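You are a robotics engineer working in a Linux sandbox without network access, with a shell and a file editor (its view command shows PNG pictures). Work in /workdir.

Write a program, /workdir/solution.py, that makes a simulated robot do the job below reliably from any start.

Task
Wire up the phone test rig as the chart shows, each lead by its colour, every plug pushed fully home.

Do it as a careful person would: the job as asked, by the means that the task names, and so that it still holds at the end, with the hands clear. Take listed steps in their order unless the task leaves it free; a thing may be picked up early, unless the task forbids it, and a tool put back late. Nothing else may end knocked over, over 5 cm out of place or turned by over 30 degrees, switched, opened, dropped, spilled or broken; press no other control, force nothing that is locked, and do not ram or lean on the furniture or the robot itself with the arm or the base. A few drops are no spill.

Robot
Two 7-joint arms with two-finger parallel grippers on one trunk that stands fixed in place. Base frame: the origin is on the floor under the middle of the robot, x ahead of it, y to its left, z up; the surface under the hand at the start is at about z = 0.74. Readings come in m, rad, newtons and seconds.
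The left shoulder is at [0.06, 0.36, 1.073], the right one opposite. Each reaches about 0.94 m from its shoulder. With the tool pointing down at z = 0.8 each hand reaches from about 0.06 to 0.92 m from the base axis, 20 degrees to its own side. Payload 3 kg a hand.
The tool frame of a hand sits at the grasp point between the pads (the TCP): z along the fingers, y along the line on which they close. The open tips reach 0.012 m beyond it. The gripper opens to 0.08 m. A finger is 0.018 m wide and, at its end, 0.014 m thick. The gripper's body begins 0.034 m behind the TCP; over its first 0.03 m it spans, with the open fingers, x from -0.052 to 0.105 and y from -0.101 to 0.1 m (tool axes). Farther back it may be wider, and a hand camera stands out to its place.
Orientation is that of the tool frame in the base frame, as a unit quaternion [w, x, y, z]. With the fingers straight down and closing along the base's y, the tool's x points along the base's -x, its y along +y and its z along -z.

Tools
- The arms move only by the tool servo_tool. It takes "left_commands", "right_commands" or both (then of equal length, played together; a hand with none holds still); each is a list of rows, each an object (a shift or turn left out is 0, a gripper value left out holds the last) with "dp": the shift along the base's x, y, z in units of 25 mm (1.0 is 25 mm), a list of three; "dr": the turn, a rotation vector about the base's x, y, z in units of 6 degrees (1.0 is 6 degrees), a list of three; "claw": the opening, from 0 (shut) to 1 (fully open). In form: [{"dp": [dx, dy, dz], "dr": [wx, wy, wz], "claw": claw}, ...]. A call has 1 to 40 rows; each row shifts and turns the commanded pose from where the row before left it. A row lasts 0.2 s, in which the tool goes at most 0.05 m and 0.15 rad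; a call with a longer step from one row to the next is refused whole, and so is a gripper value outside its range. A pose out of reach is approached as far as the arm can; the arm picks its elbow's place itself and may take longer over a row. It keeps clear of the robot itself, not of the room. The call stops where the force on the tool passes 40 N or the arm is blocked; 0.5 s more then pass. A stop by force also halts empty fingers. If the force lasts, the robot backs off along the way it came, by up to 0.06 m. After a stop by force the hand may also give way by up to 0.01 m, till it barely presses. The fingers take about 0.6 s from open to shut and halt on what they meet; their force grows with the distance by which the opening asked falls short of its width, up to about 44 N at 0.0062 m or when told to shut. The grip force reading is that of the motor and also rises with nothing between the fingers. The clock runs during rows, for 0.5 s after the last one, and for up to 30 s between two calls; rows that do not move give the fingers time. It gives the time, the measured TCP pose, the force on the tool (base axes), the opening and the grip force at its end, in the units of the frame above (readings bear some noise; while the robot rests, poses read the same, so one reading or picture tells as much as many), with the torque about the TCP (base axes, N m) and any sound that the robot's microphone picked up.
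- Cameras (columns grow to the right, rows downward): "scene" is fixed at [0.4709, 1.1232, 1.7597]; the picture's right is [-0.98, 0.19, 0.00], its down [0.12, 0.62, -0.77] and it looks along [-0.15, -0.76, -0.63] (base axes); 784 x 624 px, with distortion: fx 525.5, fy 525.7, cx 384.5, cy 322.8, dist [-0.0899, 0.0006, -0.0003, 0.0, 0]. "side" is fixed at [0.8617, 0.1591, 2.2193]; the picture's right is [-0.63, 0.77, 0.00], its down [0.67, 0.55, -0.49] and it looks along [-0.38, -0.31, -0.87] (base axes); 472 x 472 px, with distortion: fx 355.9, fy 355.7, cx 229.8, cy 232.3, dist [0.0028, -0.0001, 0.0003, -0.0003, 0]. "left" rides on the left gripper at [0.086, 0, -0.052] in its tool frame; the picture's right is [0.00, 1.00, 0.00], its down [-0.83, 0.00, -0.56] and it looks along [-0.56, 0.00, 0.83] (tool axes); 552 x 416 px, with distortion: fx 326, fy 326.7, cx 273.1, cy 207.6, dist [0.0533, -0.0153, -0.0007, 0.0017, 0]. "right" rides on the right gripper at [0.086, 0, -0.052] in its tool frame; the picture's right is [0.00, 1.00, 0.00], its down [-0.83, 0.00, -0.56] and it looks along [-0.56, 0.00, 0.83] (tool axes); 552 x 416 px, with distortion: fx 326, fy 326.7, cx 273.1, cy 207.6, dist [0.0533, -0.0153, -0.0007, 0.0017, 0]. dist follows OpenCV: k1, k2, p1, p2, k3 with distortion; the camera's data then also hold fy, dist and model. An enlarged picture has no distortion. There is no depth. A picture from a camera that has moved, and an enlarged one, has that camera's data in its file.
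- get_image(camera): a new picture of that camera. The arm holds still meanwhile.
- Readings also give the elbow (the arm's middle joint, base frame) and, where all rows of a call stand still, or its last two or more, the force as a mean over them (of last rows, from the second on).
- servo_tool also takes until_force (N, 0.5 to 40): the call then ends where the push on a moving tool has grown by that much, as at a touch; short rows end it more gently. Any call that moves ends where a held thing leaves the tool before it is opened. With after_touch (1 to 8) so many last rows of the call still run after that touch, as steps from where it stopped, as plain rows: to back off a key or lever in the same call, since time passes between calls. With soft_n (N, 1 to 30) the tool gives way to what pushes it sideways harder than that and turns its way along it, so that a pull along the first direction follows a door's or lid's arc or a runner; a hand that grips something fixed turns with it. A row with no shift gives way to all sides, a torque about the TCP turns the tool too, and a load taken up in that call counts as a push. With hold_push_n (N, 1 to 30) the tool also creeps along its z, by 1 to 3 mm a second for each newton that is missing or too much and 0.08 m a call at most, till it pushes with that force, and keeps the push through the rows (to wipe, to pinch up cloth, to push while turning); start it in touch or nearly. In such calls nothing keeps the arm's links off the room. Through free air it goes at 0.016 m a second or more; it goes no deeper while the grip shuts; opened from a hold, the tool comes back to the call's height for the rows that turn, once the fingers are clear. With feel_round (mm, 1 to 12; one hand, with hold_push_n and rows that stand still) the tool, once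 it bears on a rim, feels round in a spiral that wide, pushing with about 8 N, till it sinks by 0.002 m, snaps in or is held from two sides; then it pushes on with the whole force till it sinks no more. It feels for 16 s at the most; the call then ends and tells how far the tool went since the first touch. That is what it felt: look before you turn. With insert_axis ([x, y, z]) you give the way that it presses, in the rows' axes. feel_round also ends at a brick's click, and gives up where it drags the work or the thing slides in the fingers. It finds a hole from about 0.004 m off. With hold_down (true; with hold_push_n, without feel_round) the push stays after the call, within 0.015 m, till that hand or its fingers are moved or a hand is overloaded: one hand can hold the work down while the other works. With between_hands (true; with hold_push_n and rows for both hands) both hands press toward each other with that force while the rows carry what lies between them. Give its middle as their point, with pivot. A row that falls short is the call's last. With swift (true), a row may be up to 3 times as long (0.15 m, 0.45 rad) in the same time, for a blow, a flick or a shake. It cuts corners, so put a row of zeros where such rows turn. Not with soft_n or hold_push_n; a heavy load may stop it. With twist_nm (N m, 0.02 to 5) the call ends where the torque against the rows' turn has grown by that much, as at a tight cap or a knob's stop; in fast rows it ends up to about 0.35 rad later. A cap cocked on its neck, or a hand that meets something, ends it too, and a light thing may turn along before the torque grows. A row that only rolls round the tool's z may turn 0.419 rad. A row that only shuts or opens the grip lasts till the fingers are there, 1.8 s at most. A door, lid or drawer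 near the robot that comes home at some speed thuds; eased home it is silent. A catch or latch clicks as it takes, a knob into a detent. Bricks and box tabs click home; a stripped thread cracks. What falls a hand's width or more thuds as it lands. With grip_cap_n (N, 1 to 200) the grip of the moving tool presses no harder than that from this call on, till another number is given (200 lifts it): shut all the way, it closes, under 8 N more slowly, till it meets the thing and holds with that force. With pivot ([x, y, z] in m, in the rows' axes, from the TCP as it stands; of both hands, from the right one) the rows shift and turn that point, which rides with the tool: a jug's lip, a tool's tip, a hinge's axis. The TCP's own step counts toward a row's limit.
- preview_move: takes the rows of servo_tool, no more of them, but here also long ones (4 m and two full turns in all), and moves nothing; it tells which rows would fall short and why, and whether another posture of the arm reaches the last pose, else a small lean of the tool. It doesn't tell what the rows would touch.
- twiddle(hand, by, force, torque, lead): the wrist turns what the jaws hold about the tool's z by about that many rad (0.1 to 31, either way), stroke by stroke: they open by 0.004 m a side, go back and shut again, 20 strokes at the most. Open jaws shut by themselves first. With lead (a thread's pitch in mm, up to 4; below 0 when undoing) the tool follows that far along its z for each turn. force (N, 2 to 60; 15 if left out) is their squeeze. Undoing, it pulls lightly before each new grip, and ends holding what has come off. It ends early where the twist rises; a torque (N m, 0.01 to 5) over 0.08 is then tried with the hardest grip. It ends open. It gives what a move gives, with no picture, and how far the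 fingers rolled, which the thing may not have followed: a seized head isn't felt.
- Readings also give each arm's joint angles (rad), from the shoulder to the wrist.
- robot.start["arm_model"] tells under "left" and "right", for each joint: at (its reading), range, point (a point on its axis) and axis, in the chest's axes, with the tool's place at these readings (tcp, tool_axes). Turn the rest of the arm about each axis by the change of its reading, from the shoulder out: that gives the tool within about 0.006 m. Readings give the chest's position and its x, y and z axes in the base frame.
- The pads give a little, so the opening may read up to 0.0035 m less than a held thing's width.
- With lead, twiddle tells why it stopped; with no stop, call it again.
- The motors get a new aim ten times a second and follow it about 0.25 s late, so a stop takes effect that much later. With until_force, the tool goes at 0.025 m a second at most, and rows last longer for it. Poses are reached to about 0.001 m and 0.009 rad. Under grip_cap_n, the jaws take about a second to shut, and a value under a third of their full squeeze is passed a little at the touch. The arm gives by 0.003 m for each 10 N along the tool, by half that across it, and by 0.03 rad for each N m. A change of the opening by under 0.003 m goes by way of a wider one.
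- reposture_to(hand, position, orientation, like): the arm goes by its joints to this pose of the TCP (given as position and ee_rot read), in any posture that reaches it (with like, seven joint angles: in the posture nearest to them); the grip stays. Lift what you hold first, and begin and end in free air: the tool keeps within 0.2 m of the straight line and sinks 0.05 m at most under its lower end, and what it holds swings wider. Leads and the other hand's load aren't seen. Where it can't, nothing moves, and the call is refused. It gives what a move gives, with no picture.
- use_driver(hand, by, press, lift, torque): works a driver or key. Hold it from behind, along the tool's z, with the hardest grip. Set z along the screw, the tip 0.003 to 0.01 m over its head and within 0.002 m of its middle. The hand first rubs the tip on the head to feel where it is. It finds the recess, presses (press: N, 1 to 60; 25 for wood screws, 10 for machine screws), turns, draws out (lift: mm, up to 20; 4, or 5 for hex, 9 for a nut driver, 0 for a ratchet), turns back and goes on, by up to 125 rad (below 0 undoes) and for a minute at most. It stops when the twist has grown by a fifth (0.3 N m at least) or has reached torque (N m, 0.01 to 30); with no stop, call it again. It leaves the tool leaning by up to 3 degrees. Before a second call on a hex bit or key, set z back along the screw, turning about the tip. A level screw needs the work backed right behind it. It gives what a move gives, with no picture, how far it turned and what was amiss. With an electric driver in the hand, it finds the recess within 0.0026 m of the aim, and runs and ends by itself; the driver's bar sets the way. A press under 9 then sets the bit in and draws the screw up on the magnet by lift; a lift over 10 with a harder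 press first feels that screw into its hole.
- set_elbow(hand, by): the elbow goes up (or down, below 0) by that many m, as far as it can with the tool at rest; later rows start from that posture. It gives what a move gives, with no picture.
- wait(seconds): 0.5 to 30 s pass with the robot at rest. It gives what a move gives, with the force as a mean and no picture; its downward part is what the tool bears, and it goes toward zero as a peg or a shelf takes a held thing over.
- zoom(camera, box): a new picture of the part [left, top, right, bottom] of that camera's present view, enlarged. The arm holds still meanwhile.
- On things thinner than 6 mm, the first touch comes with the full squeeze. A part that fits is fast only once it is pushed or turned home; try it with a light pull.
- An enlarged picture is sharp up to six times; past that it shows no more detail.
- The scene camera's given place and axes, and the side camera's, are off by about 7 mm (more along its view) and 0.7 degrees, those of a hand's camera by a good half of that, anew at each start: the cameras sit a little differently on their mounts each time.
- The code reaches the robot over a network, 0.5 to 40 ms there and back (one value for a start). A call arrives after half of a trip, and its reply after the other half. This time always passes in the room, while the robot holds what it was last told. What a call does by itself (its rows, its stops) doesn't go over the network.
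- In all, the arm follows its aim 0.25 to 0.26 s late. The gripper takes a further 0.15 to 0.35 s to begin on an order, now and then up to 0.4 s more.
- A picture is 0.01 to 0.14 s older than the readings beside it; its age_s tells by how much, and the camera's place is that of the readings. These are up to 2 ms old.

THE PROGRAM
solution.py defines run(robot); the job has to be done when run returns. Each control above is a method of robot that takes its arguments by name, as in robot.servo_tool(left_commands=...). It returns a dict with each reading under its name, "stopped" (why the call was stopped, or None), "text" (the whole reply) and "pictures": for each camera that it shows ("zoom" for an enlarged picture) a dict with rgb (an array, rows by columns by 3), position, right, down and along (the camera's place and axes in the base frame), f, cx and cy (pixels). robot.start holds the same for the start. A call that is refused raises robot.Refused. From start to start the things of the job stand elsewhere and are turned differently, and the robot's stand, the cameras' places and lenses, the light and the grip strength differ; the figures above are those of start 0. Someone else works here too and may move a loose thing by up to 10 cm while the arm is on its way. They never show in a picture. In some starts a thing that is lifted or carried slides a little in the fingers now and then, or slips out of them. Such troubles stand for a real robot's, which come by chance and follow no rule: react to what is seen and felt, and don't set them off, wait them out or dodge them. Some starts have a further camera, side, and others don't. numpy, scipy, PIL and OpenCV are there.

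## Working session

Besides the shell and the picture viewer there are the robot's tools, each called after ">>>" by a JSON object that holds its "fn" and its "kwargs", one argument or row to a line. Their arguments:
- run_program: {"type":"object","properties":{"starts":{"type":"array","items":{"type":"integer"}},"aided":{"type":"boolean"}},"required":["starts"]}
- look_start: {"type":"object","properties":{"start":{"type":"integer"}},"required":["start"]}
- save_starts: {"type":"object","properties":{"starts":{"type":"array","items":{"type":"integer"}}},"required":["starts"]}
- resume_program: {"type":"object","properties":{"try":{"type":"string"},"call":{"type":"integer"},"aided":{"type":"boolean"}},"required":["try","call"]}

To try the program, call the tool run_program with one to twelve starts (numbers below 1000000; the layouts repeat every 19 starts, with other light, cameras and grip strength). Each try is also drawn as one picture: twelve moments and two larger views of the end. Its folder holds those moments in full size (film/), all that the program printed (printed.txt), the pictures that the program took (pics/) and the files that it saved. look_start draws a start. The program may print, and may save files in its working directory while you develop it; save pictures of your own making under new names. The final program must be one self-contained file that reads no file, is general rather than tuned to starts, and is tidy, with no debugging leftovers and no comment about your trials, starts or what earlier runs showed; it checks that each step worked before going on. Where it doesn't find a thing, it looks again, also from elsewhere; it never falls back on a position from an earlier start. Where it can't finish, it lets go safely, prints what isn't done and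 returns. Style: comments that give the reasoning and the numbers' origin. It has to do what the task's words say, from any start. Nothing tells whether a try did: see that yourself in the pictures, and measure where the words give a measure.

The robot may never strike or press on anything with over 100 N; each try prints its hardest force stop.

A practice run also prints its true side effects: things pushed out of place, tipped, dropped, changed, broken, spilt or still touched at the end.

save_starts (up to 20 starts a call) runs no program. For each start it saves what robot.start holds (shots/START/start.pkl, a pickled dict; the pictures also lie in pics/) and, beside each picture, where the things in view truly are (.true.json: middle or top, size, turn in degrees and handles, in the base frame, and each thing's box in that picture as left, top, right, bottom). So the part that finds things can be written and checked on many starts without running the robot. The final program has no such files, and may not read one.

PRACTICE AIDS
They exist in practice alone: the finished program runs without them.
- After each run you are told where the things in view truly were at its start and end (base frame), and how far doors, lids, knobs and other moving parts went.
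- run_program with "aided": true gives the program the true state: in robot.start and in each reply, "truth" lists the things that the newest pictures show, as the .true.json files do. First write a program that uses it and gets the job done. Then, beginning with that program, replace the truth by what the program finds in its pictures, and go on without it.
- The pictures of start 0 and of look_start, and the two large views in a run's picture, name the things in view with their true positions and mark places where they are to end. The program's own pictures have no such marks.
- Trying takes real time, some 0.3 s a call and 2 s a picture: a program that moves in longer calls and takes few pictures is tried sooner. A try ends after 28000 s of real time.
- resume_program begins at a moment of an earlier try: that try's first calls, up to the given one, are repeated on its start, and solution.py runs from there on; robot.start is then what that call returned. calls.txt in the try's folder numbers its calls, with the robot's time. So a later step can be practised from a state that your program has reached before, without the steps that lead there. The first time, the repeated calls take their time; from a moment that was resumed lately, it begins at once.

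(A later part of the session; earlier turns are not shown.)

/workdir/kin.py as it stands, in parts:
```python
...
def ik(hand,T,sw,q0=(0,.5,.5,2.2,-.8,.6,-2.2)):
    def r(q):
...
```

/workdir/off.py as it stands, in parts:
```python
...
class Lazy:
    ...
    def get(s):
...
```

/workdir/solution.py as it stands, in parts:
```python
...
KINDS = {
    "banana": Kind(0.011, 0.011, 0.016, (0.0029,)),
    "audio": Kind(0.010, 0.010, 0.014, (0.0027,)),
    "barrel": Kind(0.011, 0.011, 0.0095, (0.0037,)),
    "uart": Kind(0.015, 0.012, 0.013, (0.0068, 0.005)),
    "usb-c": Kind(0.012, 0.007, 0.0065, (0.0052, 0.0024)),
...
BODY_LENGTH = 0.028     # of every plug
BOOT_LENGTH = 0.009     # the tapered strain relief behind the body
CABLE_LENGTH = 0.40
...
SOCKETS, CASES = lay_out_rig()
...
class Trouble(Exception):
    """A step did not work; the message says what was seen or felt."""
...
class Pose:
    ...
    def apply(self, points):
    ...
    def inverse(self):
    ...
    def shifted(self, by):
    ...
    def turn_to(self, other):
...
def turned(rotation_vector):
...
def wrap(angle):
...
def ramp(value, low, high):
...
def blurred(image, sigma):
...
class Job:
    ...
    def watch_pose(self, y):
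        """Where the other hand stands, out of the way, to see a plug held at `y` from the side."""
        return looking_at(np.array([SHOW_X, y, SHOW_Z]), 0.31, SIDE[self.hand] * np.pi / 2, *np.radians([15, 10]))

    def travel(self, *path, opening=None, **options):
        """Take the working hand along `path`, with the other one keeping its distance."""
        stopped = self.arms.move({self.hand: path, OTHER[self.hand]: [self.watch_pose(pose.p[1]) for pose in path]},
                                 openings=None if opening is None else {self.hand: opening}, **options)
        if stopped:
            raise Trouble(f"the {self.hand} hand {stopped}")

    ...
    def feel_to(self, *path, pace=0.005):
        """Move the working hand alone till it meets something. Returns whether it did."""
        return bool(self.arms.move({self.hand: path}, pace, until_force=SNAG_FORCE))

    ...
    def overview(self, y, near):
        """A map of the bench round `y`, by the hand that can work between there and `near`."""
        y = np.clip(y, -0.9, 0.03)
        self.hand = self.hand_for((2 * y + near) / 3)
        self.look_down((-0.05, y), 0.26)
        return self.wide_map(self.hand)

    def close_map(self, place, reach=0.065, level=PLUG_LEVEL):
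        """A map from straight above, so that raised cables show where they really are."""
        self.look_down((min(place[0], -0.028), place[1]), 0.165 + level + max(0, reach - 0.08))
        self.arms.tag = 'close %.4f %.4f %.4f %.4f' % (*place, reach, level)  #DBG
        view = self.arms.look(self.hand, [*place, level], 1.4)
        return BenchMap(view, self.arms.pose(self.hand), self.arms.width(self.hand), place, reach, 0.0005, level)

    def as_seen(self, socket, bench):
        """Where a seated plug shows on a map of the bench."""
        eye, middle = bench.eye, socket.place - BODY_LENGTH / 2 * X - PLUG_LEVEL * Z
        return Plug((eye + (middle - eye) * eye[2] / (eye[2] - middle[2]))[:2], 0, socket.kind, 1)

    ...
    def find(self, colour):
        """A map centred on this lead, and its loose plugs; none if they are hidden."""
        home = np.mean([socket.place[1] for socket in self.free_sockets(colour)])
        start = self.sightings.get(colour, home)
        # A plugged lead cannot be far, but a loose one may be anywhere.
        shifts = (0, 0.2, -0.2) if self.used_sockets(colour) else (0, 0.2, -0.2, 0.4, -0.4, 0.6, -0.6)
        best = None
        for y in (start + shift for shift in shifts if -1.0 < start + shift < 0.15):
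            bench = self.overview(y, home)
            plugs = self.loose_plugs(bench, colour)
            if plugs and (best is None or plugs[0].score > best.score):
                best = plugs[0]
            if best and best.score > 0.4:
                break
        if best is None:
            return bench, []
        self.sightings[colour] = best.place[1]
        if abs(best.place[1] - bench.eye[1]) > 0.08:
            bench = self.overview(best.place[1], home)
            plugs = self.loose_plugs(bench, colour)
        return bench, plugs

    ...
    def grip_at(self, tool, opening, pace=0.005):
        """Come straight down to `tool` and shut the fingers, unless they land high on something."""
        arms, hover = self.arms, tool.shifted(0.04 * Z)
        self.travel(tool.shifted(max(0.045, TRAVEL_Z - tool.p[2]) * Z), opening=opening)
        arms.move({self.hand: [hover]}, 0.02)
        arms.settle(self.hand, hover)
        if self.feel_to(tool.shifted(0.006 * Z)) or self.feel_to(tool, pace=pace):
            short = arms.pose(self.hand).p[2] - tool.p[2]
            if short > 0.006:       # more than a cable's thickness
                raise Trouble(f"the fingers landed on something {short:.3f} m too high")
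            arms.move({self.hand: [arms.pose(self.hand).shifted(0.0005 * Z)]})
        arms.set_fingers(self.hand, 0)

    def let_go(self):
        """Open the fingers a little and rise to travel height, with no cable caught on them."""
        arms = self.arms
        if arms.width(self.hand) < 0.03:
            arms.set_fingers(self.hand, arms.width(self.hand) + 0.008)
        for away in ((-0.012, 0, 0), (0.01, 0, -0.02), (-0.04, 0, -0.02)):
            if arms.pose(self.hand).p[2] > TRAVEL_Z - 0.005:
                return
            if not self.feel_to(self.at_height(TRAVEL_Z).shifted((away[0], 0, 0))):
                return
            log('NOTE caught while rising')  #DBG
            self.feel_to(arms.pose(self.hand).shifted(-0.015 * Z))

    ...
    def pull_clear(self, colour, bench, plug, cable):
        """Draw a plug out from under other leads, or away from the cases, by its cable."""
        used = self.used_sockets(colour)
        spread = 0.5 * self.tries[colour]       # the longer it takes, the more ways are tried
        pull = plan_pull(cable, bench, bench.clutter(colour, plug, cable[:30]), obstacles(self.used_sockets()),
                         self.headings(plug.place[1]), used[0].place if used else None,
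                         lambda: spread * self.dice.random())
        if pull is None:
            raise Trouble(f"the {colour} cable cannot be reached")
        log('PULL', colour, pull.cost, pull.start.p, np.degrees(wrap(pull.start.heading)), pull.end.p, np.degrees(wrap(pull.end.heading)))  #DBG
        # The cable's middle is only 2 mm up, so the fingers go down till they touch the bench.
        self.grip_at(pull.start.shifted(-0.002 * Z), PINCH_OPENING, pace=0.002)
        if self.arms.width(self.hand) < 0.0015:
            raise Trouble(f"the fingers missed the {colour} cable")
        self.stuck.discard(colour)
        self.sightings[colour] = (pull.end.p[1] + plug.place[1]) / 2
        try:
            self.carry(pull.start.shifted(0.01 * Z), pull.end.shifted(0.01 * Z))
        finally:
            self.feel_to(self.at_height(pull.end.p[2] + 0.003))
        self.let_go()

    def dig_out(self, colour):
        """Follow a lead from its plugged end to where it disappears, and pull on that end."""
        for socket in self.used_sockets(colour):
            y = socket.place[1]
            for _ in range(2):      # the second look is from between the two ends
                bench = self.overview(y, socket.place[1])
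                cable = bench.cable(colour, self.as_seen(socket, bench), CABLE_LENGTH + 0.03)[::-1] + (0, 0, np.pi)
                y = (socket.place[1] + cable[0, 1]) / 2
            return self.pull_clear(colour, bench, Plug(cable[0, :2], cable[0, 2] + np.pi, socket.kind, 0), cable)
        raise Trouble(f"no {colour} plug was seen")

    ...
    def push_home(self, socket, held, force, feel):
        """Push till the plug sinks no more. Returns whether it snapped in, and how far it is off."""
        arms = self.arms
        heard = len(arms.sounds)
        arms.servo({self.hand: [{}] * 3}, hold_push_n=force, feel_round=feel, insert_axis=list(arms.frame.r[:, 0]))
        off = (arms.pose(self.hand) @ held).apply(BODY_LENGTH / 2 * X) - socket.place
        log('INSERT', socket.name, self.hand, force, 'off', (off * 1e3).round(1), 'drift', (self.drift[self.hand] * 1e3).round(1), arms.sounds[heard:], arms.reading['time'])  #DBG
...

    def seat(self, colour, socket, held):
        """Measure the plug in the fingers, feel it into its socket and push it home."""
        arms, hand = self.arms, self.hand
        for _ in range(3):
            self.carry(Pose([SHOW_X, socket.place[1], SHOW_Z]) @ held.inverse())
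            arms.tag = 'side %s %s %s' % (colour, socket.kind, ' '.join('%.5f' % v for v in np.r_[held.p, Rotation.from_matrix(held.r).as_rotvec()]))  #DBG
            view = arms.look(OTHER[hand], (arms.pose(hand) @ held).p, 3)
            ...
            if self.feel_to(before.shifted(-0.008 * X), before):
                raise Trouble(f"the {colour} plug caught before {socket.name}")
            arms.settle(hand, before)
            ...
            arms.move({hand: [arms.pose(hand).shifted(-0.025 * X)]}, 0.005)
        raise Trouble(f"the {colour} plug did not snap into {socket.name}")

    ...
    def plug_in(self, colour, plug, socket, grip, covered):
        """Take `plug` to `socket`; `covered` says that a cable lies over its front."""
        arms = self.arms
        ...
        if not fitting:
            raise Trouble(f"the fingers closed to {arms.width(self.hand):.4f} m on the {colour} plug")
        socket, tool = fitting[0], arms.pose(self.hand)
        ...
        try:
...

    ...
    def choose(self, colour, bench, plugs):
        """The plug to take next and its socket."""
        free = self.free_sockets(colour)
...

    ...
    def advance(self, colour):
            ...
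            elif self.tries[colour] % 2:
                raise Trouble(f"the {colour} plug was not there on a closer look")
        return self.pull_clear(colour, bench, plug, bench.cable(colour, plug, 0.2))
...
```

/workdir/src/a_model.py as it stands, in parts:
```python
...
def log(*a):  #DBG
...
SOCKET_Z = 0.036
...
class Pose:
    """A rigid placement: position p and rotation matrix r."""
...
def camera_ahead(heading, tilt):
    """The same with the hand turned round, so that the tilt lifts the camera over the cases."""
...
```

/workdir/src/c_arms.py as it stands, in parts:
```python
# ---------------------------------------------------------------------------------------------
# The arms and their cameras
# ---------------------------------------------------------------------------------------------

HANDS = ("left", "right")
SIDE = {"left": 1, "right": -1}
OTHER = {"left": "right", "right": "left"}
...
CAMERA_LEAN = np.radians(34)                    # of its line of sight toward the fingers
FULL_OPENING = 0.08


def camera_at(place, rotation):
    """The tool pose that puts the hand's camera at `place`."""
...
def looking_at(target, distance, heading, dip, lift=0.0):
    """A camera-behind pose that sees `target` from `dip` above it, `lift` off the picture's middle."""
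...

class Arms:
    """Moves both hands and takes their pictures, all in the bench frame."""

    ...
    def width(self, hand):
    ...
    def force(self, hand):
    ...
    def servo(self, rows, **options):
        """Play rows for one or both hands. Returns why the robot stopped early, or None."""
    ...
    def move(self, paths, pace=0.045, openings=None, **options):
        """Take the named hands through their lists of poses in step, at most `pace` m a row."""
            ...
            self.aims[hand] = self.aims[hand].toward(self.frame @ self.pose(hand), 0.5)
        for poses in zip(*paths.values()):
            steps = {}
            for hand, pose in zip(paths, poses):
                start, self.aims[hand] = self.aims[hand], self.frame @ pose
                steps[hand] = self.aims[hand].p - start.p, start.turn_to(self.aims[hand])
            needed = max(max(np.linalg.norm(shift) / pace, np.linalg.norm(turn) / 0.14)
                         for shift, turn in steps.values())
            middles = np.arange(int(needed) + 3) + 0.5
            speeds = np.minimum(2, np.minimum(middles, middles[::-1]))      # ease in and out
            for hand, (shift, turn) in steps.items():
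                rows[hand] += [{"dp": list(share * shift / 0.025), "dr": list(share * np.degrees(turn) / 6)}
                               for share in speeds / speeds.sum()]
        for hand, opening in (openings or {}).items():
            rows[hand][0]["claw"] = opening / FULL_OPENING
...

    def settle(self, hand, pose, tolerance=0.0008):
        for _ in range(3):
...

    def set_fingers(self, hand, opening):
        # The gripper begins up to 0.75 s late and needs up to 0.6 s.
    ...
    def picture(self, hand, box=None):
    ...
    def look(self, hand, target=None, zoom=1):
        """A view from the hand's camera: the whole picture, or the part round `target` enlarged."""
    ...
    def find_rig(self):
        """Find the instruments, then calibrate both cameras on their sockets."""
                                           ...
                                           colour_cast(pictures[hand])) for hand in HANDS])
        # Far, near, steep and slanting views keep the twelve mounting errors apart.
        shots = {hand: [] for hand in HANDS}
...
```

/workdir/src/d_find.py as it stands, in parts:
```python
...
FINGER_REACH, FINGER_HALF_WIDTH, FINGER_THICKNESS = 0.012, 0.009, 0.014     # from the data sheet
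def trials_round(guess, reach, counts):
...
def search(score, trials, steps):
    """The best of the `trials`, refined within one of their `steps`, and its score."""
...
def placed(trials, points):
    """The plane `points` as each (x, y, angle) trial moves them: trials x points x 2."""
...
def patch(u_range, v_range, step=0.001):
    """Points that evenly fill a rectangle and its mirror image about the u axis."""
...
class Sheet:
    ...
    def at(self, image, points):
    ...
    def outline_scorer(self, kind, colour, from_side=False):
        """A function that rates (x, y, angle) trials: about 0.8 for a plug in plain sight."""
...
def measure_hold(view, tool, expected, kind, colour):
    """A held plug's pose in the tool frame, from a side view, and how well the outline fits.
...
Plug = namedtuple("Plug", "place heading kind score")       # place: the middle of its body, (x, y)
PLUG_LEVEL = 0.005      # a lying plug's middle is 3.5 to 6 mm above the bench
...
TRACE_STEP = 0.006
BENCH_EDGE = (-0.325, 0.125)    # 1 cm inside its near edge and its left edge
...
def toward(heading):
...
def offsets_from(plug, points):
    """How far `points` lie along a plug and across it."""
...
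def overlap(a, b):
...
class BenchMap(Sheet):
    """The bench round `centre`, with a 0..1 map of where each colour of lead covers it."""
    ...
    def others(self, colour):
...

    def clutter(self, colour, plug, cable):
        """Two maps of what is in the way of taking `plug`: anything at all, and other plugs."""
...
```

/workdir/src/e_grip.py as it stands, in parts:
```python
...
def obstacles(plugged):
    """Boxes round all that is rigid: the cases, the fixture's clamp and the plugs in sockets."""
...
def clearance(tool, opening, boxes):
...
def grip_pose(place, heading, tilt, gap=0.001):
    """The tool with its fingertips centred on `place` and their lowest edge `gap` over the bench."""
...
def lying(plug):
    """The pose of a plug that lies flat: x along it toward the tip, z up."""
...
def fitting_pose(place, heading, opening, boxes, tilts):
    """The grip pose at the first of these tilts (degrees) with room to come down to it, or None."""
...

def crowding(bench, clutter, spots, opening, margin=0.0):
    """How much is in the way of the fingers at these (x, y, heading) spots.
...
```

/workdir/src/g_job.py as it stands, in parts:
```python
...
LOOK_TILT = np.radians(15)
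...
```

View /workdir/v/a.png

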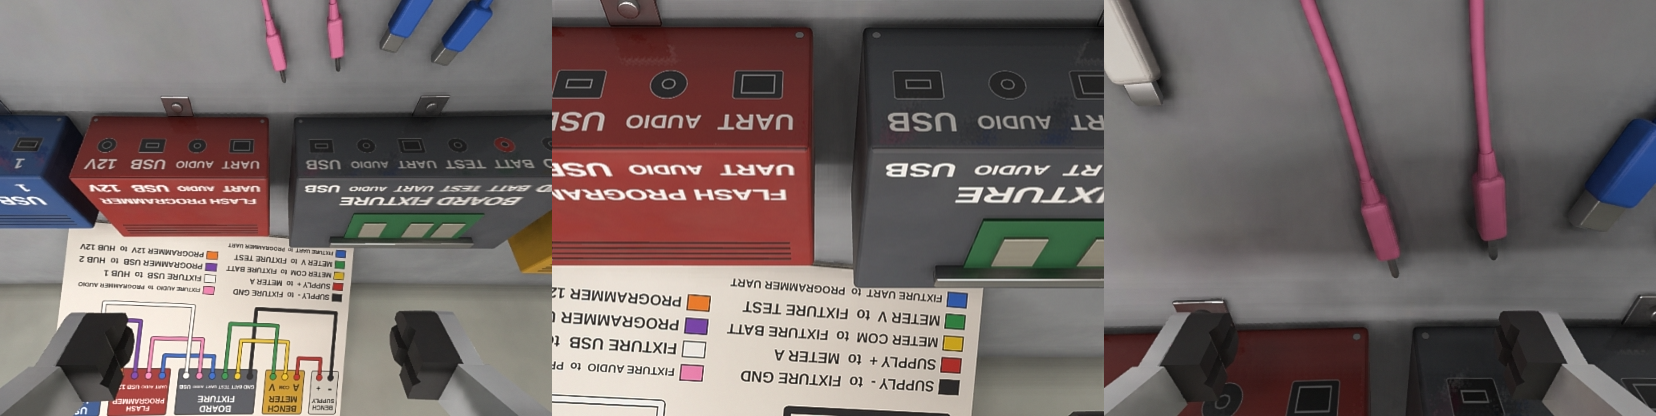

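```bash
cd /workdir && cat > t15.py <<'E'
import glob,re,json
for d in sorted(glob.glob('runs/010_*')):
    L=open(d+'/log.txt').read().splitlines(); out=[]
    for i,l in enumerate(L):
        if not l.startswith('PULL'): continue
        z0=json.loads(re.findall(r'\[.*?\]',l)[0])[2]; rows=[]
        for m in L[i+1:i+16]:
            if m.startswith('====='): break
            if m.startswith('   .'):
                a=[json.loads(x) for x in re.findall(r'\[.*?\]',m)[:4]]
                if a[0][2]<0.03: rows.append((a[0][2],float(re.search(r' w (\S+)',m).group(1)),a[2][2],'touch' if 'asked' in m else '40' if 'limit' in m else '',abs(a[3][2])>2.2))
        k=[j for j,r in enumerate(rows) if r[1]<0.009]
        if k and k[0]>1 and not rows[0][4]:
            j=k[0]; t=[r for r in rows[:j] if r[3]]
            out.append('%s%.1f>%.1f w%.1f F%d%s'%('T' if t else '',((t or [rows[j-1]])[0][0]-z0)*1e3,(rows[j][0]-z0)*1e3,rows[j][1]*1e3,rows[j][2],'!' if rows[j][3] else ''))
    print(d[9:],' | '.join(out[:14]))
E
python3 t15.py
cat > k3.py <<'E'
from kin import *
def show(n,hand,F,T,q7):
    out=''
    for sw in (25,45):
        q,c=ik(hand,F@T,sw,(-.8,.7,1.0,2.3,-1.3,.6,q7)); out+=' | '+' '.join('%4.1f'%v for v in q)+(' X' if c>1e-5 else '  ')
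    print('%-22s'%n+out)
for face,y0 in ((.6126,.244),(.7626,.444)):
    F=Pose([face,y0,.74]); print(face,y0)
    for hand,y in (('left',-.13),('right',-.62)):
        for d,*a in ((0.36, 0, 35, 0), (0.22, 35, 37, 0), (0.21, 0, 33, 0), (0.22, -35, 37, 0)):
            show('%s cal %s'%(hand[0],a),hand,F,looking_at([0,y,SOCKET_Z],d,*np.radians(a)),1.0)
    show('chart','right',F,looking_at(np.array([.25,-.5,.15]),.45,*np.radians([0,25,8])),1.0)
    for y in (-.6,):
        show('g-.28 t20','right',F,grip_pose((-.28,y),0,np.radians(20)),-2)
        show('g-.28 t20 up','right',F,grip_pose((-.28,y),0,np.radians(20),.08),-2)
        show('back view','right',F,camera_at(np.array([-0.10,y,0.26]),camera_ahead(0,0)),-2)
        show('close -.17','right',F,camera_at(np.array([-0.17,y,0.17]),camera_ahead(0,LOOK_TILT)),-2)
E
python3 k3.py
```

```text
start1 T2.8>3.0 w2.8 F0 | -1.0>-0.8 w2.6 F2 | -0.9>-0.9 w2.6 F3 | T3.1>3.1 w0.1 F0 | -1.1>-0.5 w8.0 F0! | -0.9>-0.9 w2.5 F2 | T-0.8>-0.8 w2.8 F0
start10 T-0.4>0.0 w2.8 F0 | -0.5>-0.5 w2.6 F3 | T3.3>3.7 w2.0 F1 | -0.5>-0.6 w2.9 F2 | T-0.5>1.0 w3.0 F0 | -0.7>-0.7 w2.8 F3 | -0.5>-0.7 w2.7 F3 | -0.6>-0.6 w2.4 F3 | -0.5>-0.6 w2.8 F2 | T-0.5>0.5 w2.6 F0 | T-0.6>0.7 w3.4 F0 | T-0.7>0.0 w2.8 F0 | -0.8>-0.8 w2.8 F3 | -0.7>-0.7 w3.0 F0
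start2 -0.6>-0.6 w3.1 F3
start3 T3.7>4.3 w0.0 F0
start6 T3.2>4.2 w3.0 F0 | T-0.5>0.3 w3.1 F0 | T-0.7>0.4 w3.0 F0 | T-0.7>0.2 w3.1 F0 | T3.1>3.2 w0.0 F0 | T-0.6>-0.6 w2.8 F0 | T3.4>3.8 w2.4 F1 | T-0.7>0.4 w2.7 F0 | T3.2>3.4 w0.0 F0 | T3.5>3.1 w0.0 F1 | T3.0>3.4 w0.0 F0 | T-0.4>-0.6 w2.9 F0 | T-0.8>-0.8 w2.5 F0
start9 -0.8>-0.7 w2.9 F3 | T-0.7>-0.8 w2.9 F0 | -1.1>-0.8 w0.0 F2 | -0.9>-0.9 w2.8 F3 | T2.9>3.1 w0.1 F0 | T3.0>3.0 w0.0 F0 | T2.6>3.2 w0.0 F0 | T2.9>3.1 w0.0 F0 | -0.9>-1.0 w2.6 F3 | -0.8>-0.8 w2.7 F2 | -0.8>-0.8 w2.8 F4 | -0.8>-0.8 w2.7 F3
0.6126 0.244
l cal [0, 35, 0]       | -1.5  0.5  2.1  2.7 -1.1  0.7  1.5   | -1.3  0.8  1.9  2.7 -1.3  1.0  1.6  
l cal [35, 37, 0]      | -0.4  0.5  1.0  2.2 -1.1  0.9  2.0   | -0.6  0.8  1.3  2.1 -1.3  1.1  2.1  
l cal [0, 33, 0]       | -0.6  0.5  1.1  2.4 -1.4  0.6  1.6   | -0.8  0.8  1.3  2.4 -1.6  0.8  1.6  
l cal [-35, 37, 0]     | -0.8  0.5  1.1  2.4 -1.1  0.3  0.5   | -1.0  0.8  1.3  2.4 -1.4  0.6  0.7  
r cal [0, 35, 0]       | -2.7  0.6  2.4  3.0 -0.9  0.4  0.5   | -2.4  0.9  2.1  2.9 -1.2  0.7  0.8  
r cal [35, 37, 0]      | -1.5  0.5  1.2  2.5 -0.6  0.3 -0.4   | -1.7  0.8  1.3  2.5 -1.1  0.5 -0.1  
r cal [0, 33, 0]       | -1.4  0.5  1.2  2.5 -1.5  0.3  1.1   | -1.6  0.8  1.4  2.5 -1.7  0.6  1.1  
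r cal [-35, 37, 0]     | -1.3  0.5  1.3  2.5 -1.3  0.6  1.7   | -1.4  0.8  1.4  2.5 -1.5  0.9  1.7  
chart                  | -1.9  0.5  2.2  2.5 -0.8  0.7  0.8   | -1.6  0.8  2.0  2.4 -1.1  0.9  1.0  
g-.28 t20              | -1.3  0.5  0.9  2.9 -2.6  0.4 -1.1   | -1.7  0.8  1.0  2.9 -2.5  0.6 -1.5  
g-.28 t20 up           | -2.1  0.4  1.6  3.0 -2.1  0.3 -1.6   | -2.1  0.7  1.4  3.0 -2.1  0.6 -1.9 X
back view              | -2.3  0.5  2.2  2.8 -0.6  0.8 -2.7   | -2.0  0.8  1.9  2.7 -0.9  1.0 -2.5  
close -.17             | -1.9  0.4  1.5  2.9 -1.7  0.3 -1.9   | -2.0  0.8  1.5  2.9 -1.8  0.6 -2.0  
0.7626 0.444
l cal [0, 35, 0]       | -1.6  0.4  1.6  2.5 -1.0  0.5  0.8   | -1.6  0.8  1.6  2.5 -1.3  0.8  1.0  
l cal [35, 37, 0]      | -0.6  0.6  0.8  1.9 -1.1  0.7  1.5   | -0.8  0.9  1.1  1.9 -1.4  1.0  1.6  
l cal [0, 33, 0]       | -0.8  0.6  0.8  2.1 -1.2  0.4  0.9   | -1.0  0.9  1.1  2.1 -1.5  0.7  1.0  
l cal [-35, 37, 0]     | -0.8  0.6  0.8  2.1 -0.5  0.4 -0.3   | -1.1  0.9  1.1  2.0 -1.0  0.6 -0.0  
r cal [0, 35, 0]       | -1.1  0.4  1.5  2.4 -1.1  0.6  1.1   | -1.2  0.8  1.6  2.4 -1.3  0.9  1.3  
r cal [35, 37, 0]      | -0.6  0.6  0.8  2.0 -0.7  0.4 -0.0   | -0.8  0.9  1.1  2.0 -1.1  0.6  0.2  
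r cal [0, 33, 0]       | -0.5  0.7  0.8  2.0 -1.2  0.5  1.1   | -0.7  0.9  1.1  2.0 -1.5  0.8  1.2  
r cal [-35, 37, 0]     | -0.2  0.7  0.7  1.8 -1.0  0.9  1.6   | -0.5  0.9  1.1  1.8 -1.3  1.1  1.7  
chart                  | -0.3  0.5  0.9  1.7 -0.8  0.9  0.9   | -0.5  0.8  1.3  1.7 -1.1  1.1  1.1  
g-.28 t20              | -0.4  0.7  0.7  2.4 -1.9  0.5 -1.2   | -0.8  0.9  1.0  2.4 -2.0  0.8 -1.3  
g-.28 t20 up           | -0.7  0.5  1.1  2.5 -1.6  0.5 -1.4   | -1.0  0.8  1.3  2.5 -1.7  0.8 -1.5  
back view              | -0.8  0.5  1.2  2.1 -0.6  0.9 -2.4   | -0.9  0.8  1.4  2.1 -0.9  1.1 -2.2  
close -.17             | -0.7  0.5  1.0  2.4 -1.3  0.5 -1.7   | -0.9  0.8  1.2  2.4 -1.5  0.8 -1.7  
```

```bash
cd /workdir && cp -r src src_010 && python3 - <<'E'
import re
p='src/c_arms.py'; s=open(p).read()
s=s.replace('''FULL_OPENING = 0.08
''','''FULL_OPENING = 0.08
SHOULDERS = {"left": np.array([0.06, 0.36]), "right": np.array([0.06, -0.36])}      # in the base frame
''')
s=s.replace('''class Arms:
''','''def wrist_turn(hand, heading):
    """A heading as the hand's last joint counts it: the wrist cannot turn past about 110 degrees inward."""
    middle = SIDE[hand] * np.radians(70)
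    return middle + wrap(heading - middle)


def waypoints(hand, start, end, shares):
    """Poses along the straight way between two, with the heading changing the way the wrist can."""
    headings = np.interp(shares, (0, 1), [wrist_turn(hand, pose.heading) for pose in (start, end)])
    start, end = (Pose(pose.p, turned(-pose.heading * Z) @ pose.r) for pose in (start, end))
    poses = [start.toward(end, share) for share in shares]
    return [Pose(pose.p, turned(heading * Z) @ pose.r) for pose, heading in zip(poses, headings)]


def steps_between(poses):
    return [(b.p - a.p, a.turn_to(b)) for a, b in zip(poses, poses[1:])]


class Arms:
''')
a=s.index('        for poses in zip(*paths.values()):'); b=s.index('        for hand, opening in (openings')
s=s[:a]+'''        for poses in zip(*paths.values()):
            legs = {hand: (hand, self.aims[hand], self.frame @ pose) for hand, pose in zip(paths, poses)}
            # The servo allows 0.05 m and 0.15 rad a row.
            needed = max(10 * max(np.linalg.norm(shift) / pace, np.linalg.norm(turn) / 0.14) for leg in legs.values()
                         for shift, turn in steps_between(waypoints(*leg, np.linspace(0, 1, 11))))
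            middles = np.arange(int(needed) + 3) + 0.5
            speeds = np.minimum(2, np.minimum(middles, middles[::-1]))      # ease in and out
            for hand, leg in legs.items():
                rows[hand] += [{"dp": list(shift / 0.025), "dr": list(np.degrees(turn) / 6)} for shift, turn
                               in steps_between(waypoints(*leg, np.r_[0, speeds.cumsum() / speeds.sum()]))]
                self.aims[hand] = leg[2]
'''+s[b:]
a=s.index('    def settle('); b=s.index('    def set_fingers')
s=s[:a]+'''    def settle(self, hand, pose):
        """Correct a pose till it is as good as the servo makes it."""
        for _ in range(3):
            if np.linalg.norm(self.pose(hand).p - pose.p) < 0.0008:
                break
            self.move({hand: [pose]})
        if np.linalg.norm(self.pose(hand).p - pose.p) > 0.003 or np.linalg.norm(self.pose(hand).turn_to(pose)) > 0.06:
            raise Trouble(f"the {hand} hand cannot reach the pose")

    def inward(self, hand, place):
        """The angle by which the arm swings toward the robot's middle to reach `place`."""
        x, y = self.frame.apply(place)[:2] - SHOULDERS[hand]
        return -SIDE[hand] * np.arctan2(y, x)

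    def mind_elbows(self):
        """Keep the elbows swung out by about 45 degrees; both hands must be in free air.

        With an elbow straight up, work this near the robot takes the shoulder and the wrist
        through their dead points (joints 2 and 6 at zero), and the arm twists round.
        """
        for hand in HANDS:
            pose, joints = self.frame @ self.pose(hand), self.reading[hand + "_joint angles"]
            inward = self.inward(hand, self.pose(hand).p)
            outward = np.array([np.sin(inward), SIDE[hand] * np.cos(inward)])
            swing = (self.reading[hand + "_elbow"][:2] - SHOULDERS[hand]) @ outward
            if not (0.10 < swing < 0.27 and min(joints[1], joints[5]) > 0.1):
                last = SIDE[hand] * wrist_turn(hand, pose.heading) + inward - 2.3
                try:
                    self.reading = self.robot.reposture_to(
                        hand=hand, position=self.reading[hand + "_position"], orientation=self.reading[hand + "_ee_rot"],
                        like=[inward - 1.4, 0.8, 1.4, 2.4, -1.2, 0.8, last])
                except self.robot.Refused as refusal:
                    log('NOTE refused', str(refusal)[:80])  #DBG
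                    continue        # the servo manages in most postures
                self.aims[hand] = self.frame @ self.pose(hand)
                log('ELBOW', hand, swing, np.round(joints, 1), np.round(self.reading[hand + "_joint angles"], 1), self.reading['time'])  #DBG

'''+s[b:]
s=s.replace("except self.robot.Refused as refusal:\n                    log('NOTE refused', str(refusal)[:80])  #DBG","except self.robot.Refused:\n                    log('NOTE refused')  #DBG")
s=s.replace('''        # Far, near, steep''','''        self.mind_elbows()
        # Far, near, steep''').replace("(0.22, 35, 37, 0)","(0.22, 32, 37, 0)").replace("(0.22, -35, 37, 0)","(0.22, -32, 37, 0)")
s=s.rstrip('\n')+'\n'
open(p,'w').write(s)

p='src/e_grip.py'; s=open(p).read()
s=s.replace("# ---------------------------------------------------------------------------------------------\n\n\n\ndef prism","# ---------------------------------------------------------------------------------------------\n\ndef prism")
a=s.index('def crowding(')
s=s[:a]+'''def crowding(bench, clutter, spots, opening, margin=0.0, at_edge=0.05):
    """How much is in the way of the fingers at these (x, y, heading) spots.

    A cable that comes between the fingers is caught there and counts about 10; one under a
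    finger's outer edge counts `at_edge` times that. A finger cannot get past another plug.
    """
    reach = opening / 2 + FINGER_THICKNESS + 0.001
    points = patch((-0.011 - margin, 0.011 + margin), (0, reach + margin), 0.001 + margin / 10)
    weights = np.interp(np.abs(points[:, 1]), (opening / 2 + margin, reach + margin), (1, at_edge))
    things, bodies = np.moveaxis(bench.at(clutter, placed(spots, points)), -1, 0)
    return (things * weights + 2.5 * bodies).mean(1) * 130


Grip = namedtuple("Grip", "cost tool opening facing")       # facing: the plug's heading once gripped


def plan_grip(plug, bench, clutter, boxes, can_turn_to):
    """The best way to take a plug by its body, or None. `can_turn_to` tests a hand heading."""
    options = []
    for skew, back, room, turn in product(np.radians([0, 10, -10, 20, -20, 32, -32]),
                                          (0.002, -0.002, 0.006, 0.010), (0.0045, 0.0025), (0, np.pi)):
        facing, place = plug.heading + skew, plug.place - back * toward(plug.heading)
        # The hand is turned round only where the wrist cannot follow the plug.
        if can_turn_to(facing + turn) and not (turn and can_turn_to(facing)):
            # The closing pads turn a skewed plug straight, if they have room for its corners.
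            opening = KINDS[plug.kind].width + 2 * room + 0.02 * abs(np.sin(skew))
            cost = (crowding(bench, clutter, [*place, facing], opening)[0]
                    + 4 * abs(skew) + 150 * abs(back - 0.002) + 250 * (0.0045 - room) + 0.5 * turn)
            options.append((cost, place, facing, opening, turn))
    for cost, place, facing, opening, turn in sorted(options, key=lambda option: option[0]):
        # A tilt of 20 degrees carries the camera over the tallest case with some to spare. Far
        # back on the bench it would fold the arm too tightly.
        tilts = (0,) if turn else (10,) if place[0] < -0.23 else (20, 28, 35)
        if tool := fitting_pose(place, facing + turn, opening, boxes, tilts):
            return Grip(cost, tool, opening, facing)
    return None


PINCH_OPENING = 0.013
PULLS = np.array(list(product(np.radians(np.arange(-100, 101, 20)), np.arange(0.03, 0.15, 0.012))))
Pull = namedtuple("Pull", "cost start end spot")


def plan_pull(cable, bench, clutter, boxes, can_turn_to, anchor, dice):
    """Where to pinch a cable, and where to draw it to, so that its plug trails into the clear.

    `anchor` is where the lead's other end is plugged in, if it is. `dice(n)` gives random costs.
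    """
    def pinch_pose(place, heading):
        return fitting_pose(place, heading, PINCH_OPENING, boxes, (0, 15, 25, 35))

    options, (bends, lengths) = [], PULLS.T
    for i in range(6, min(len(cable) - 1, 50)):     # from just behind the boot to 30 cm from the plug
        place, away = cable[i, :2], cable[i - 1:i + 2, 2].mean()
        # The fingers must reach the bench, so any cable under them spoils the pinch, even this one.
        own = np.delete(cable, np.s_[i - 4:i + 5], 0)[:, :2]
        fouled = (np.abs(offsets_from(Plug(place, away, None, 0), own)) < (0.012, 0.024)).all(1).any()
        ends = place + lengths[:, None] * toward(away + bends)
        # The cable first runs half straight; then the plug trails after the hand.
        trail = (i * TRACE_STEP + np.linalg.norm(place - cable[0, :2])) / 2
        distances, facings = np.hypot(*(cable[0, :2] - ends).T), np.arctan2(*(cable[0, :2] - ends).T[::-1])
        spots = ends + np.minimum(distances, trail)[:, None] * toward(facings)
        room = -spots[:, 0] - 0.07 - 0.05 * np.abs(np.sin(facings))        # for the hand before the cases
        # Once let go the cable springs and swings the plug aside, so the spot gets a wide margin.
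        costs = (1.5 * crowding(bench, clutter, [*place, away], PINCH_OPENING, 0.0015, 1)[0] + 10 * fouled
                 + crowding(bench, clutter, np.column_stack([spots, facings]), 0.02, 0.01)
                 + 0.1 * i + np.abs(bends) + 12 * lengths + facings ** 2 + dice(1) + dice(len(PULLS))
                 + 300 * np.maximum(0, [-room, 0.025 + trail - distances, -0.2 - spots[:, 0]]).sum(0))
        possible = (BENCH_EDGE[0] + 0.04 < ends[:, 0]) & (ends[:, 0] < -0.07) & (ends[:, 1] < BENCH_EDGE[1] - 0.04)
        if anchor is not None:
            possible &= np.linalg.norm(ends - anchor[:2], axis=1) < CABLE_LENGTH + 0.03 - i * TRACE_STEP
        options += [(costs[k], place, away, ends[k], bends[k], spots[k]) for k in np.argsort(costs) if possible[k]][:5]
    for cost, place, away, end, bend, spot in sorted(options, key=lambda option: option[0]):
        # The hand may face either way along the cable, and turns with it as far as it can.
        for heading in filter(can_turn_to, sorted(wrap(away + np.array([0, np.pi])), key=abs)):
            last = next(filter(can_turn_to, heading + bend * np.linspace(1, 0, 6)))
            if (start := pinch_pose(place, heading)) and (finish := pinch_pose(end, last)):
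                return Pull(cost, start, finish, spot)
    return None


def hanging_loop(sockets):
    """Where a lead comes to lie with both its plugs in: about a parabola out from their boots."""
    left, right = (socket.place[1] for socket in sockets)
    depth = np.sqrt(max((0.45 * CABLE_LENGTH) ** 2 - (left - right) ** 2 / 4, 0))
    return np.column_stack([-BODY_LENGTH - BOOT_LENGTH - depth * (1 - np.linspace(-1, 1, 80) ** 2),
                            np.linspace(left, right, 80)])


def covers(line, plug):
    """0..1: how surely a cable that is to lie along `line` will be in the way of gripping `plug`."""
    return ramp(-np.linalg.norm(line - plug.place, axis=1).min(), -0.03, -0.012)
'''
open(p,'w').write(s)

p='src/d_find.py'; s=open(p).read()
a=s.index('    def clutter(')
s=s[:a]+'''    def stroke(self, cable, width):
        pixels = ((self.corner - cable[:, :2]) / self.step)[:, ::-1].round().astype(np.int32)
        return cv2.polylines(np.zeros(self.seen.shape, np.uint8), [pixels], False, 1, int(width / self.step)) > 0

    def clutter(self, colour, plug, cable, hanging):
        """Two maps of what is in the way of taking `plug`: anything at all, and other plugs.

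        `hanging` is the path from this lead's seated plug, which no colour tells from `plug`.
        """
        itself = (np.abs(offsets_from(plug, self.points) - (0.004, 0)) < (0.028, KINDS[plug.kind].width / 2 + 0.0025)).all(-1)
        # The plug's own shadow passes for black and its metal tip for white.
        doubtful, own = {colour, "black", "white"}, itself | self.stroke(cable, 0.009)
        things = np.max([cover * ~own if other in doubtful else cover for other, cover in self.cover.items()], 0)
        cores = ramp(blurred(things, 0.003 / self.step), 0.68, 0.78)
        bodies = things * cv2.dilate(cores, np.ones((int(0.009 / self.step),) * 2))
        for path in hanging:
            things = np.maximum(things, itself & self.stroke(path, 0.004))
        return np.dstack([things + 0.15 * ~self.seen, bodies]).astype(np.float32)

    def lying_on(self, colour, plugs):
        """The coloured leads that lie across this one."""
        paths = [self.cable(colour, plug, CABLE_LENGTH / 2)[:, :2] for plug in plugs]
        path = np.hstack([np.linspace(path[:-1], path[1:], 4) for path in paths])
        hidden = self.at(self.cover[colour], path) < 0.3
        return [other for other, cover in self.cover.items() if (self.at(cover, path) * hidden > 0.8).sum() >= 2]
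'''
open(p,'w').write(s)
E
cat > src/g_job.py <<'E'
# ---------------------------------------------------------------------------------------------
# The job
# ---------------------------------------------------------------------------------------------

WIRING = {"red": (1, 2), "yellow": (3, 6), "green": (4, 7), "black": (0, 5), "orange": (14, 17),
          "purple": (13, 16), "blue": (8, 11), "pink": (9, 12), "white": (10, 15)}
LOOK_TILT = np.radians(15)          # the camera then looks almost straight down
FAR_BACK = -0.19                    # plugs behind this line need a view of their own
SHOW_X, SHOW_Z = -0.075, 0.065      # where a held plug is measured: just clear of the plugged leads
TRAVEL_Z = 0.09                     # with the TCP this high the hand passes over every case
SNAG_FORCE = 5      # N: well over a lead's weight and stiffness, half of what it takes to seat a plug
PATIENCE = 16       # tries in a row at one lead


class Job:
    def __init__(self, robot):
        self.arms = Arms(robot)
        self.hand = None                # the working hand; the other one watches it
        self.wiring = {colour: [SOCKETS[i] for i in pair] for colour, pair in WIRING.items()}
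        self.plugged = {}               # socket name -> colour
        self.sightings = {}             # colour -> y of its loose plugs when last seen
        self.tries = Counter()          # colour -> tries since one of its plugs went in
        self.stuck = set()              # leads to be moved before they are gripped again
        self.drift = {hand: np.zeros(3) for hand in HANDS}      # sockets as felt, less as seen
        self.dice = np.random.default_rng(0)

    def free_sockets(self, colour):
        return [socket for socket in self.wiring[colour] if socket.name not in self.plugged]

    def used_sockets(self, colour=None):
        return [socket for socket in SOCKETS if socket.name in self.plugged
                and colour in (None, self.plugged[socket.name])]

    # ----- getting about -----

    def watch_pose(self, y):
        """Where the other hand stands, out of the way, to see a plug held at `y` from the side."""
        return looking_at(np.array([SHOW_X, y, SHOW_Z]), 0.31, SIDE[self.hand] * np.pi / 2, *np.radians([15, 10]))

    def travel(self, *path, opening=None, **options):
        """Take the working hand along `path`, with the other one keeping its distance."""
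        stopped = self.arms.move({self.hand: path, OTHER[self.hand]: [self.watch_pose(pose.p[1]) for pose in path]},
                                 openings=None if opening is None else {self.hand: opening}, **options)
        if stopped:
            raise Trouble(f"the {self.hand} hand {stopped}")

    def carry(self, *path):
        self.travel(*path, pace=0.02, until_force=SNAG_FORCE)

    def feel_to(self, *path, pace=0.005):
        """Move the working hand alone till it meets something. Returns whether it did."""
        return bool(self.arms.move({self.hand: path}, pace, until_force=SNAG_FORCE))

    def at_height(self, z):
        tool = self.arms.pose(self.hand)
        return tool.shifted((z - tool.p[2]) * Z)

    def hand_for(self, y):
        return "left" if y + self.arms.frame.p[1] > 0 else "right"

    def wrist_test(self, plug):
        """A test whether the last joint lets the working hand take a heading over `plug`."""
        # From the arm's joint ranges, with the elbow out: the farther inward it reaches, the more.
        limit = np.radians(58) + 1.2 * self.arms.inward(self.hand, [*plug.place, 0])
        return lambda heading: -min(limit, 1.7) <= SIDE[self.hand] * wrist_turn(self.hand, heading) <= np.pi

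    # ----- looking -----

    def overview_pose(self, y, far_back=False):
        x, tilt = (-0.10, 0) if far_back else (-0.05, LOOK_TILT)
        return camera_at(np.array([x, y, 0.26]), camera_ahead(0, tilt))

    def wide_map(self, hand):
        self.arms.tag = 'over'  #DBG
        view = self.arms.look(hand)
        return BenchMap(view, self.arms.pose(hand), self.arms.width(hand), (-0.15, view.pose.p[1]), 0.22, 0.001)

    def overview(self, y, near, far_back=False):
        """A map of the bench round `y`, by the hand that can work between there and `near`."""
        y = np.clip(y, -0.9, 0.03)
        self.hand = self.hand_for((2 * y + near) / 3)
        self.travel(self.overview_pose(y, far_back), opening=FULL_OPENING)
        self.arms.mind_elbows()
        return self.wide_map(self.hand)

    def close_map(self, place, reach=0.065, level=PLUG_LEVEL):
        """A map from straight above, so that raised cables show where they really are."""
        # Nearer to the robot than 0.44 m the arm cannot bring the camera.
        x = np.clip(place[0], 0.44 - self.arms.frame.p[0], -0.028)
        self.travel(camera_at(np.array([x, place[1], 0.165 + level]), camera_ahead(0, LOOK_TILT)), opening=FULL_OPENING)
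        self.arms.tag = 'close %.4f %.4f %.4f %.4f' % (*place, reach, level)  #DBG
        view = self.arms.look(self.hand, [*place, level], 1.4)
        return BenchMap(view, self.arms.pose(self.hand), self.arms.width(self.hand), place, reach, 0.0005, level)

    def as_seen(self, socket, bench):
        """Where a seated plug shows on a map of the bench."""
        eye, middle = bench.eye, socket.place - BODY_LENGTH / 2 * X - PLUG_LEVEL * Z
        return Plug((eye + (middle - eye) * eye[2] / (eye[2] - middle[2]))[:2], 0, socket.kind, 1)

    def loose_plugs(self, bench, colour):
        free = self.free_sockets(colour)
        # Any seated plug casts a shadow that may pass for black.
        seated = [self.as_seen(socket, bench) for socket in self.used_sockets(None if colour == "black" else colour)]
        return [plug for plug in bench.plugs(colour, sorted({socket.kind for socket in free}))
                if plug.place[0] < -0.005 and not any(overlap(plug, other) for other in seated)][:len(free)]

    def survey(self):
        """Note where each lead lies. Returns them in the order in which they bury each other least."""
        maps = []
        for stops in ((-0.02, -0.5), (-0.26, -0.74)):
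            self.arms.move({hand: [self.overview_pose(y)] for hand, y in zip(HANDS, stops)})
            maps += [self.wide_map(hand) for hand in HANDS]
        harm = Counter()        # (a, b) -> harm of doing a before b
        for colour in self.wiring:
            bench, plugs = max(((bench, self.loose_plugs(bench, colour)) for bench in maps),
                               key=lambda found: sum(plug.score for plug in found[1]))
            if plugs:
                self.sightings[colour] = plugs[0].place[1]
                harm.update({(colour, other): 1.5 for other in bench.lying_on(colour, plugs)})
                harm.update({(other, colour): sum(covers(hanging_loop(sockets), plug) for plug in plugs)
                             for other, sockets in self.wiring.items()})
        order, waiting = [], list(self.wiring)
        while waiting:
            order.append(min(waiting, key=lambda a: sum(1.5 * harm[a, b] - harm[b, a] for b in waiting if b != a)))
            waiting.remove(order[-1])
        log('SURVEY', {c: round(float(y), 3) for c, y in self.sightings.items()}, order, 'harm', round(sum(harm[a, b] for i, a in enumerate(order) for b in order[i + 1:]), 1), 'was', round(sum(harm[a, b] for i, a in enumerate(list(WIRING)) for b in list(WIRING)[i + 1:]), 1))  #DBG
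        return order

    def find(self, colour):
        """A map centred on this lead, and its loose plugs; none if they are hidden."""
        home = np.mean([socket.place[1] for socket in self.free_sockets(colour)])
        start = self.sightings.get(colour, home)
        # A plugged lead cannot be far, but a loose one may be anywhere.
        shifts = (0, 0.2, -0.2) if self.used_sockets(colour) else (0, 0.2, -0.2, 0.4, -0.4, 0.6, -0.6)
        seen = []
        for y, far_back in product([start + shift for shift in shifts if -1.0 < start + shift < 0.15], (False, True)):
            bench = self.overview(y, home, far_back)
            plugs = self.loose_plugs(bench, colour)
            seen += plugs
            if plugs and plugs[0].score > 0.4:
                break
        if seen:
            x, y = max(seen, key=lambda plug: plug.score).place
            self.sightings[colour] = y
            if not plugs or abs(y - bench.eye[1]) > 0.08 or far_back != (x < FAR_BACK):
                bench = self.overview(y, home, x < FAR_BACK)
                plugs = self.loose_plugs(bench, colour)
        return bench, plugs

    def clutter(self, colour, bench, plug, cable):
        # From a socket the cable hangs for about 13 cm before it lies on the bench.
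        hanging = [bench.cable(colour, self.as_seen(socket, bench), 0.13) for socket in self.used_sockets(colour)]
        return bench.clutter(colour, plug, cable, hanging)

    # ----- gripping and letting go -----

    def grip_at(self, tool, opening, shut=0.0, pace=0.005):
        """Come straight down to `tool` and shut the fingers, unless they land high on something."""
        arms, hover = self.arms, tool.shifted(0.04 * Z)
        self.travel(tool.shifted(max(0.045, TRAVEL_Z - tool.p[2]) * Z), opening=opening)
        arms.move({self.hand: [hover]}, 0.02)
        arms.settle(self.hand, hover)
        if self.feel_to(tool.shifted(0.006 * Z)) or self.feel_to(tool, pace=pace) or arms.force(self.hand)[2] > 2:
            short = arms.pose(self.hand).p[2] - tool.p[2]
            if short > 0.006:       # more than a cable's thickness
                raise Trouble(f"the fingers landed on something {short:.3f} m too high")
            arms.move({self.hand: [arms.pose(self.hand).shifted(0.0005 * Z)]})
        arms.set_fingers(self.hand, shut)

    def let_go(self):
        """Open the fingers a little and rise to travel height, with no cable caught on them."""
        arms = self.arms
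        if arms.width(self.hand) < 0.02:
            arms.set_fingers(self.hand, arms.width(self.hand) + 0.008)
        for sway in (-0.012, 0.01, -0.04):
            if arms.pose(self.hand).p[2] > TRAVEL_Z - 0.005 or not self.feel_to(self.at_height(TRAVEL_Z).shifted(sway * X)):
                return
            log('NOTE caught while rising')  #DBG
            self.feel_to(arms.pose(self.hand).shifted(-0.015 * Z))

    def lay_down(self, tool):
        """Lay what is held down at this tool pose, or as near to it as its cable allows."""
        here = self.arms.pose(self.hand)
        if here.p[0] > SHOW_X and here.p[2] > 0.025:
            self.feel_to(here.shifted((SHOW_X - here.p[0]) * X))
        height = max(self.arms.pose(self.hand).p[2], 0.06 * (np.linalg.norm((here.p - tool.p)[:2]) > 0.04))
        try:
            self.carry(self.at_height(height), tool.shifted((height - tool.p[2]) * Z))
        except Trouble:
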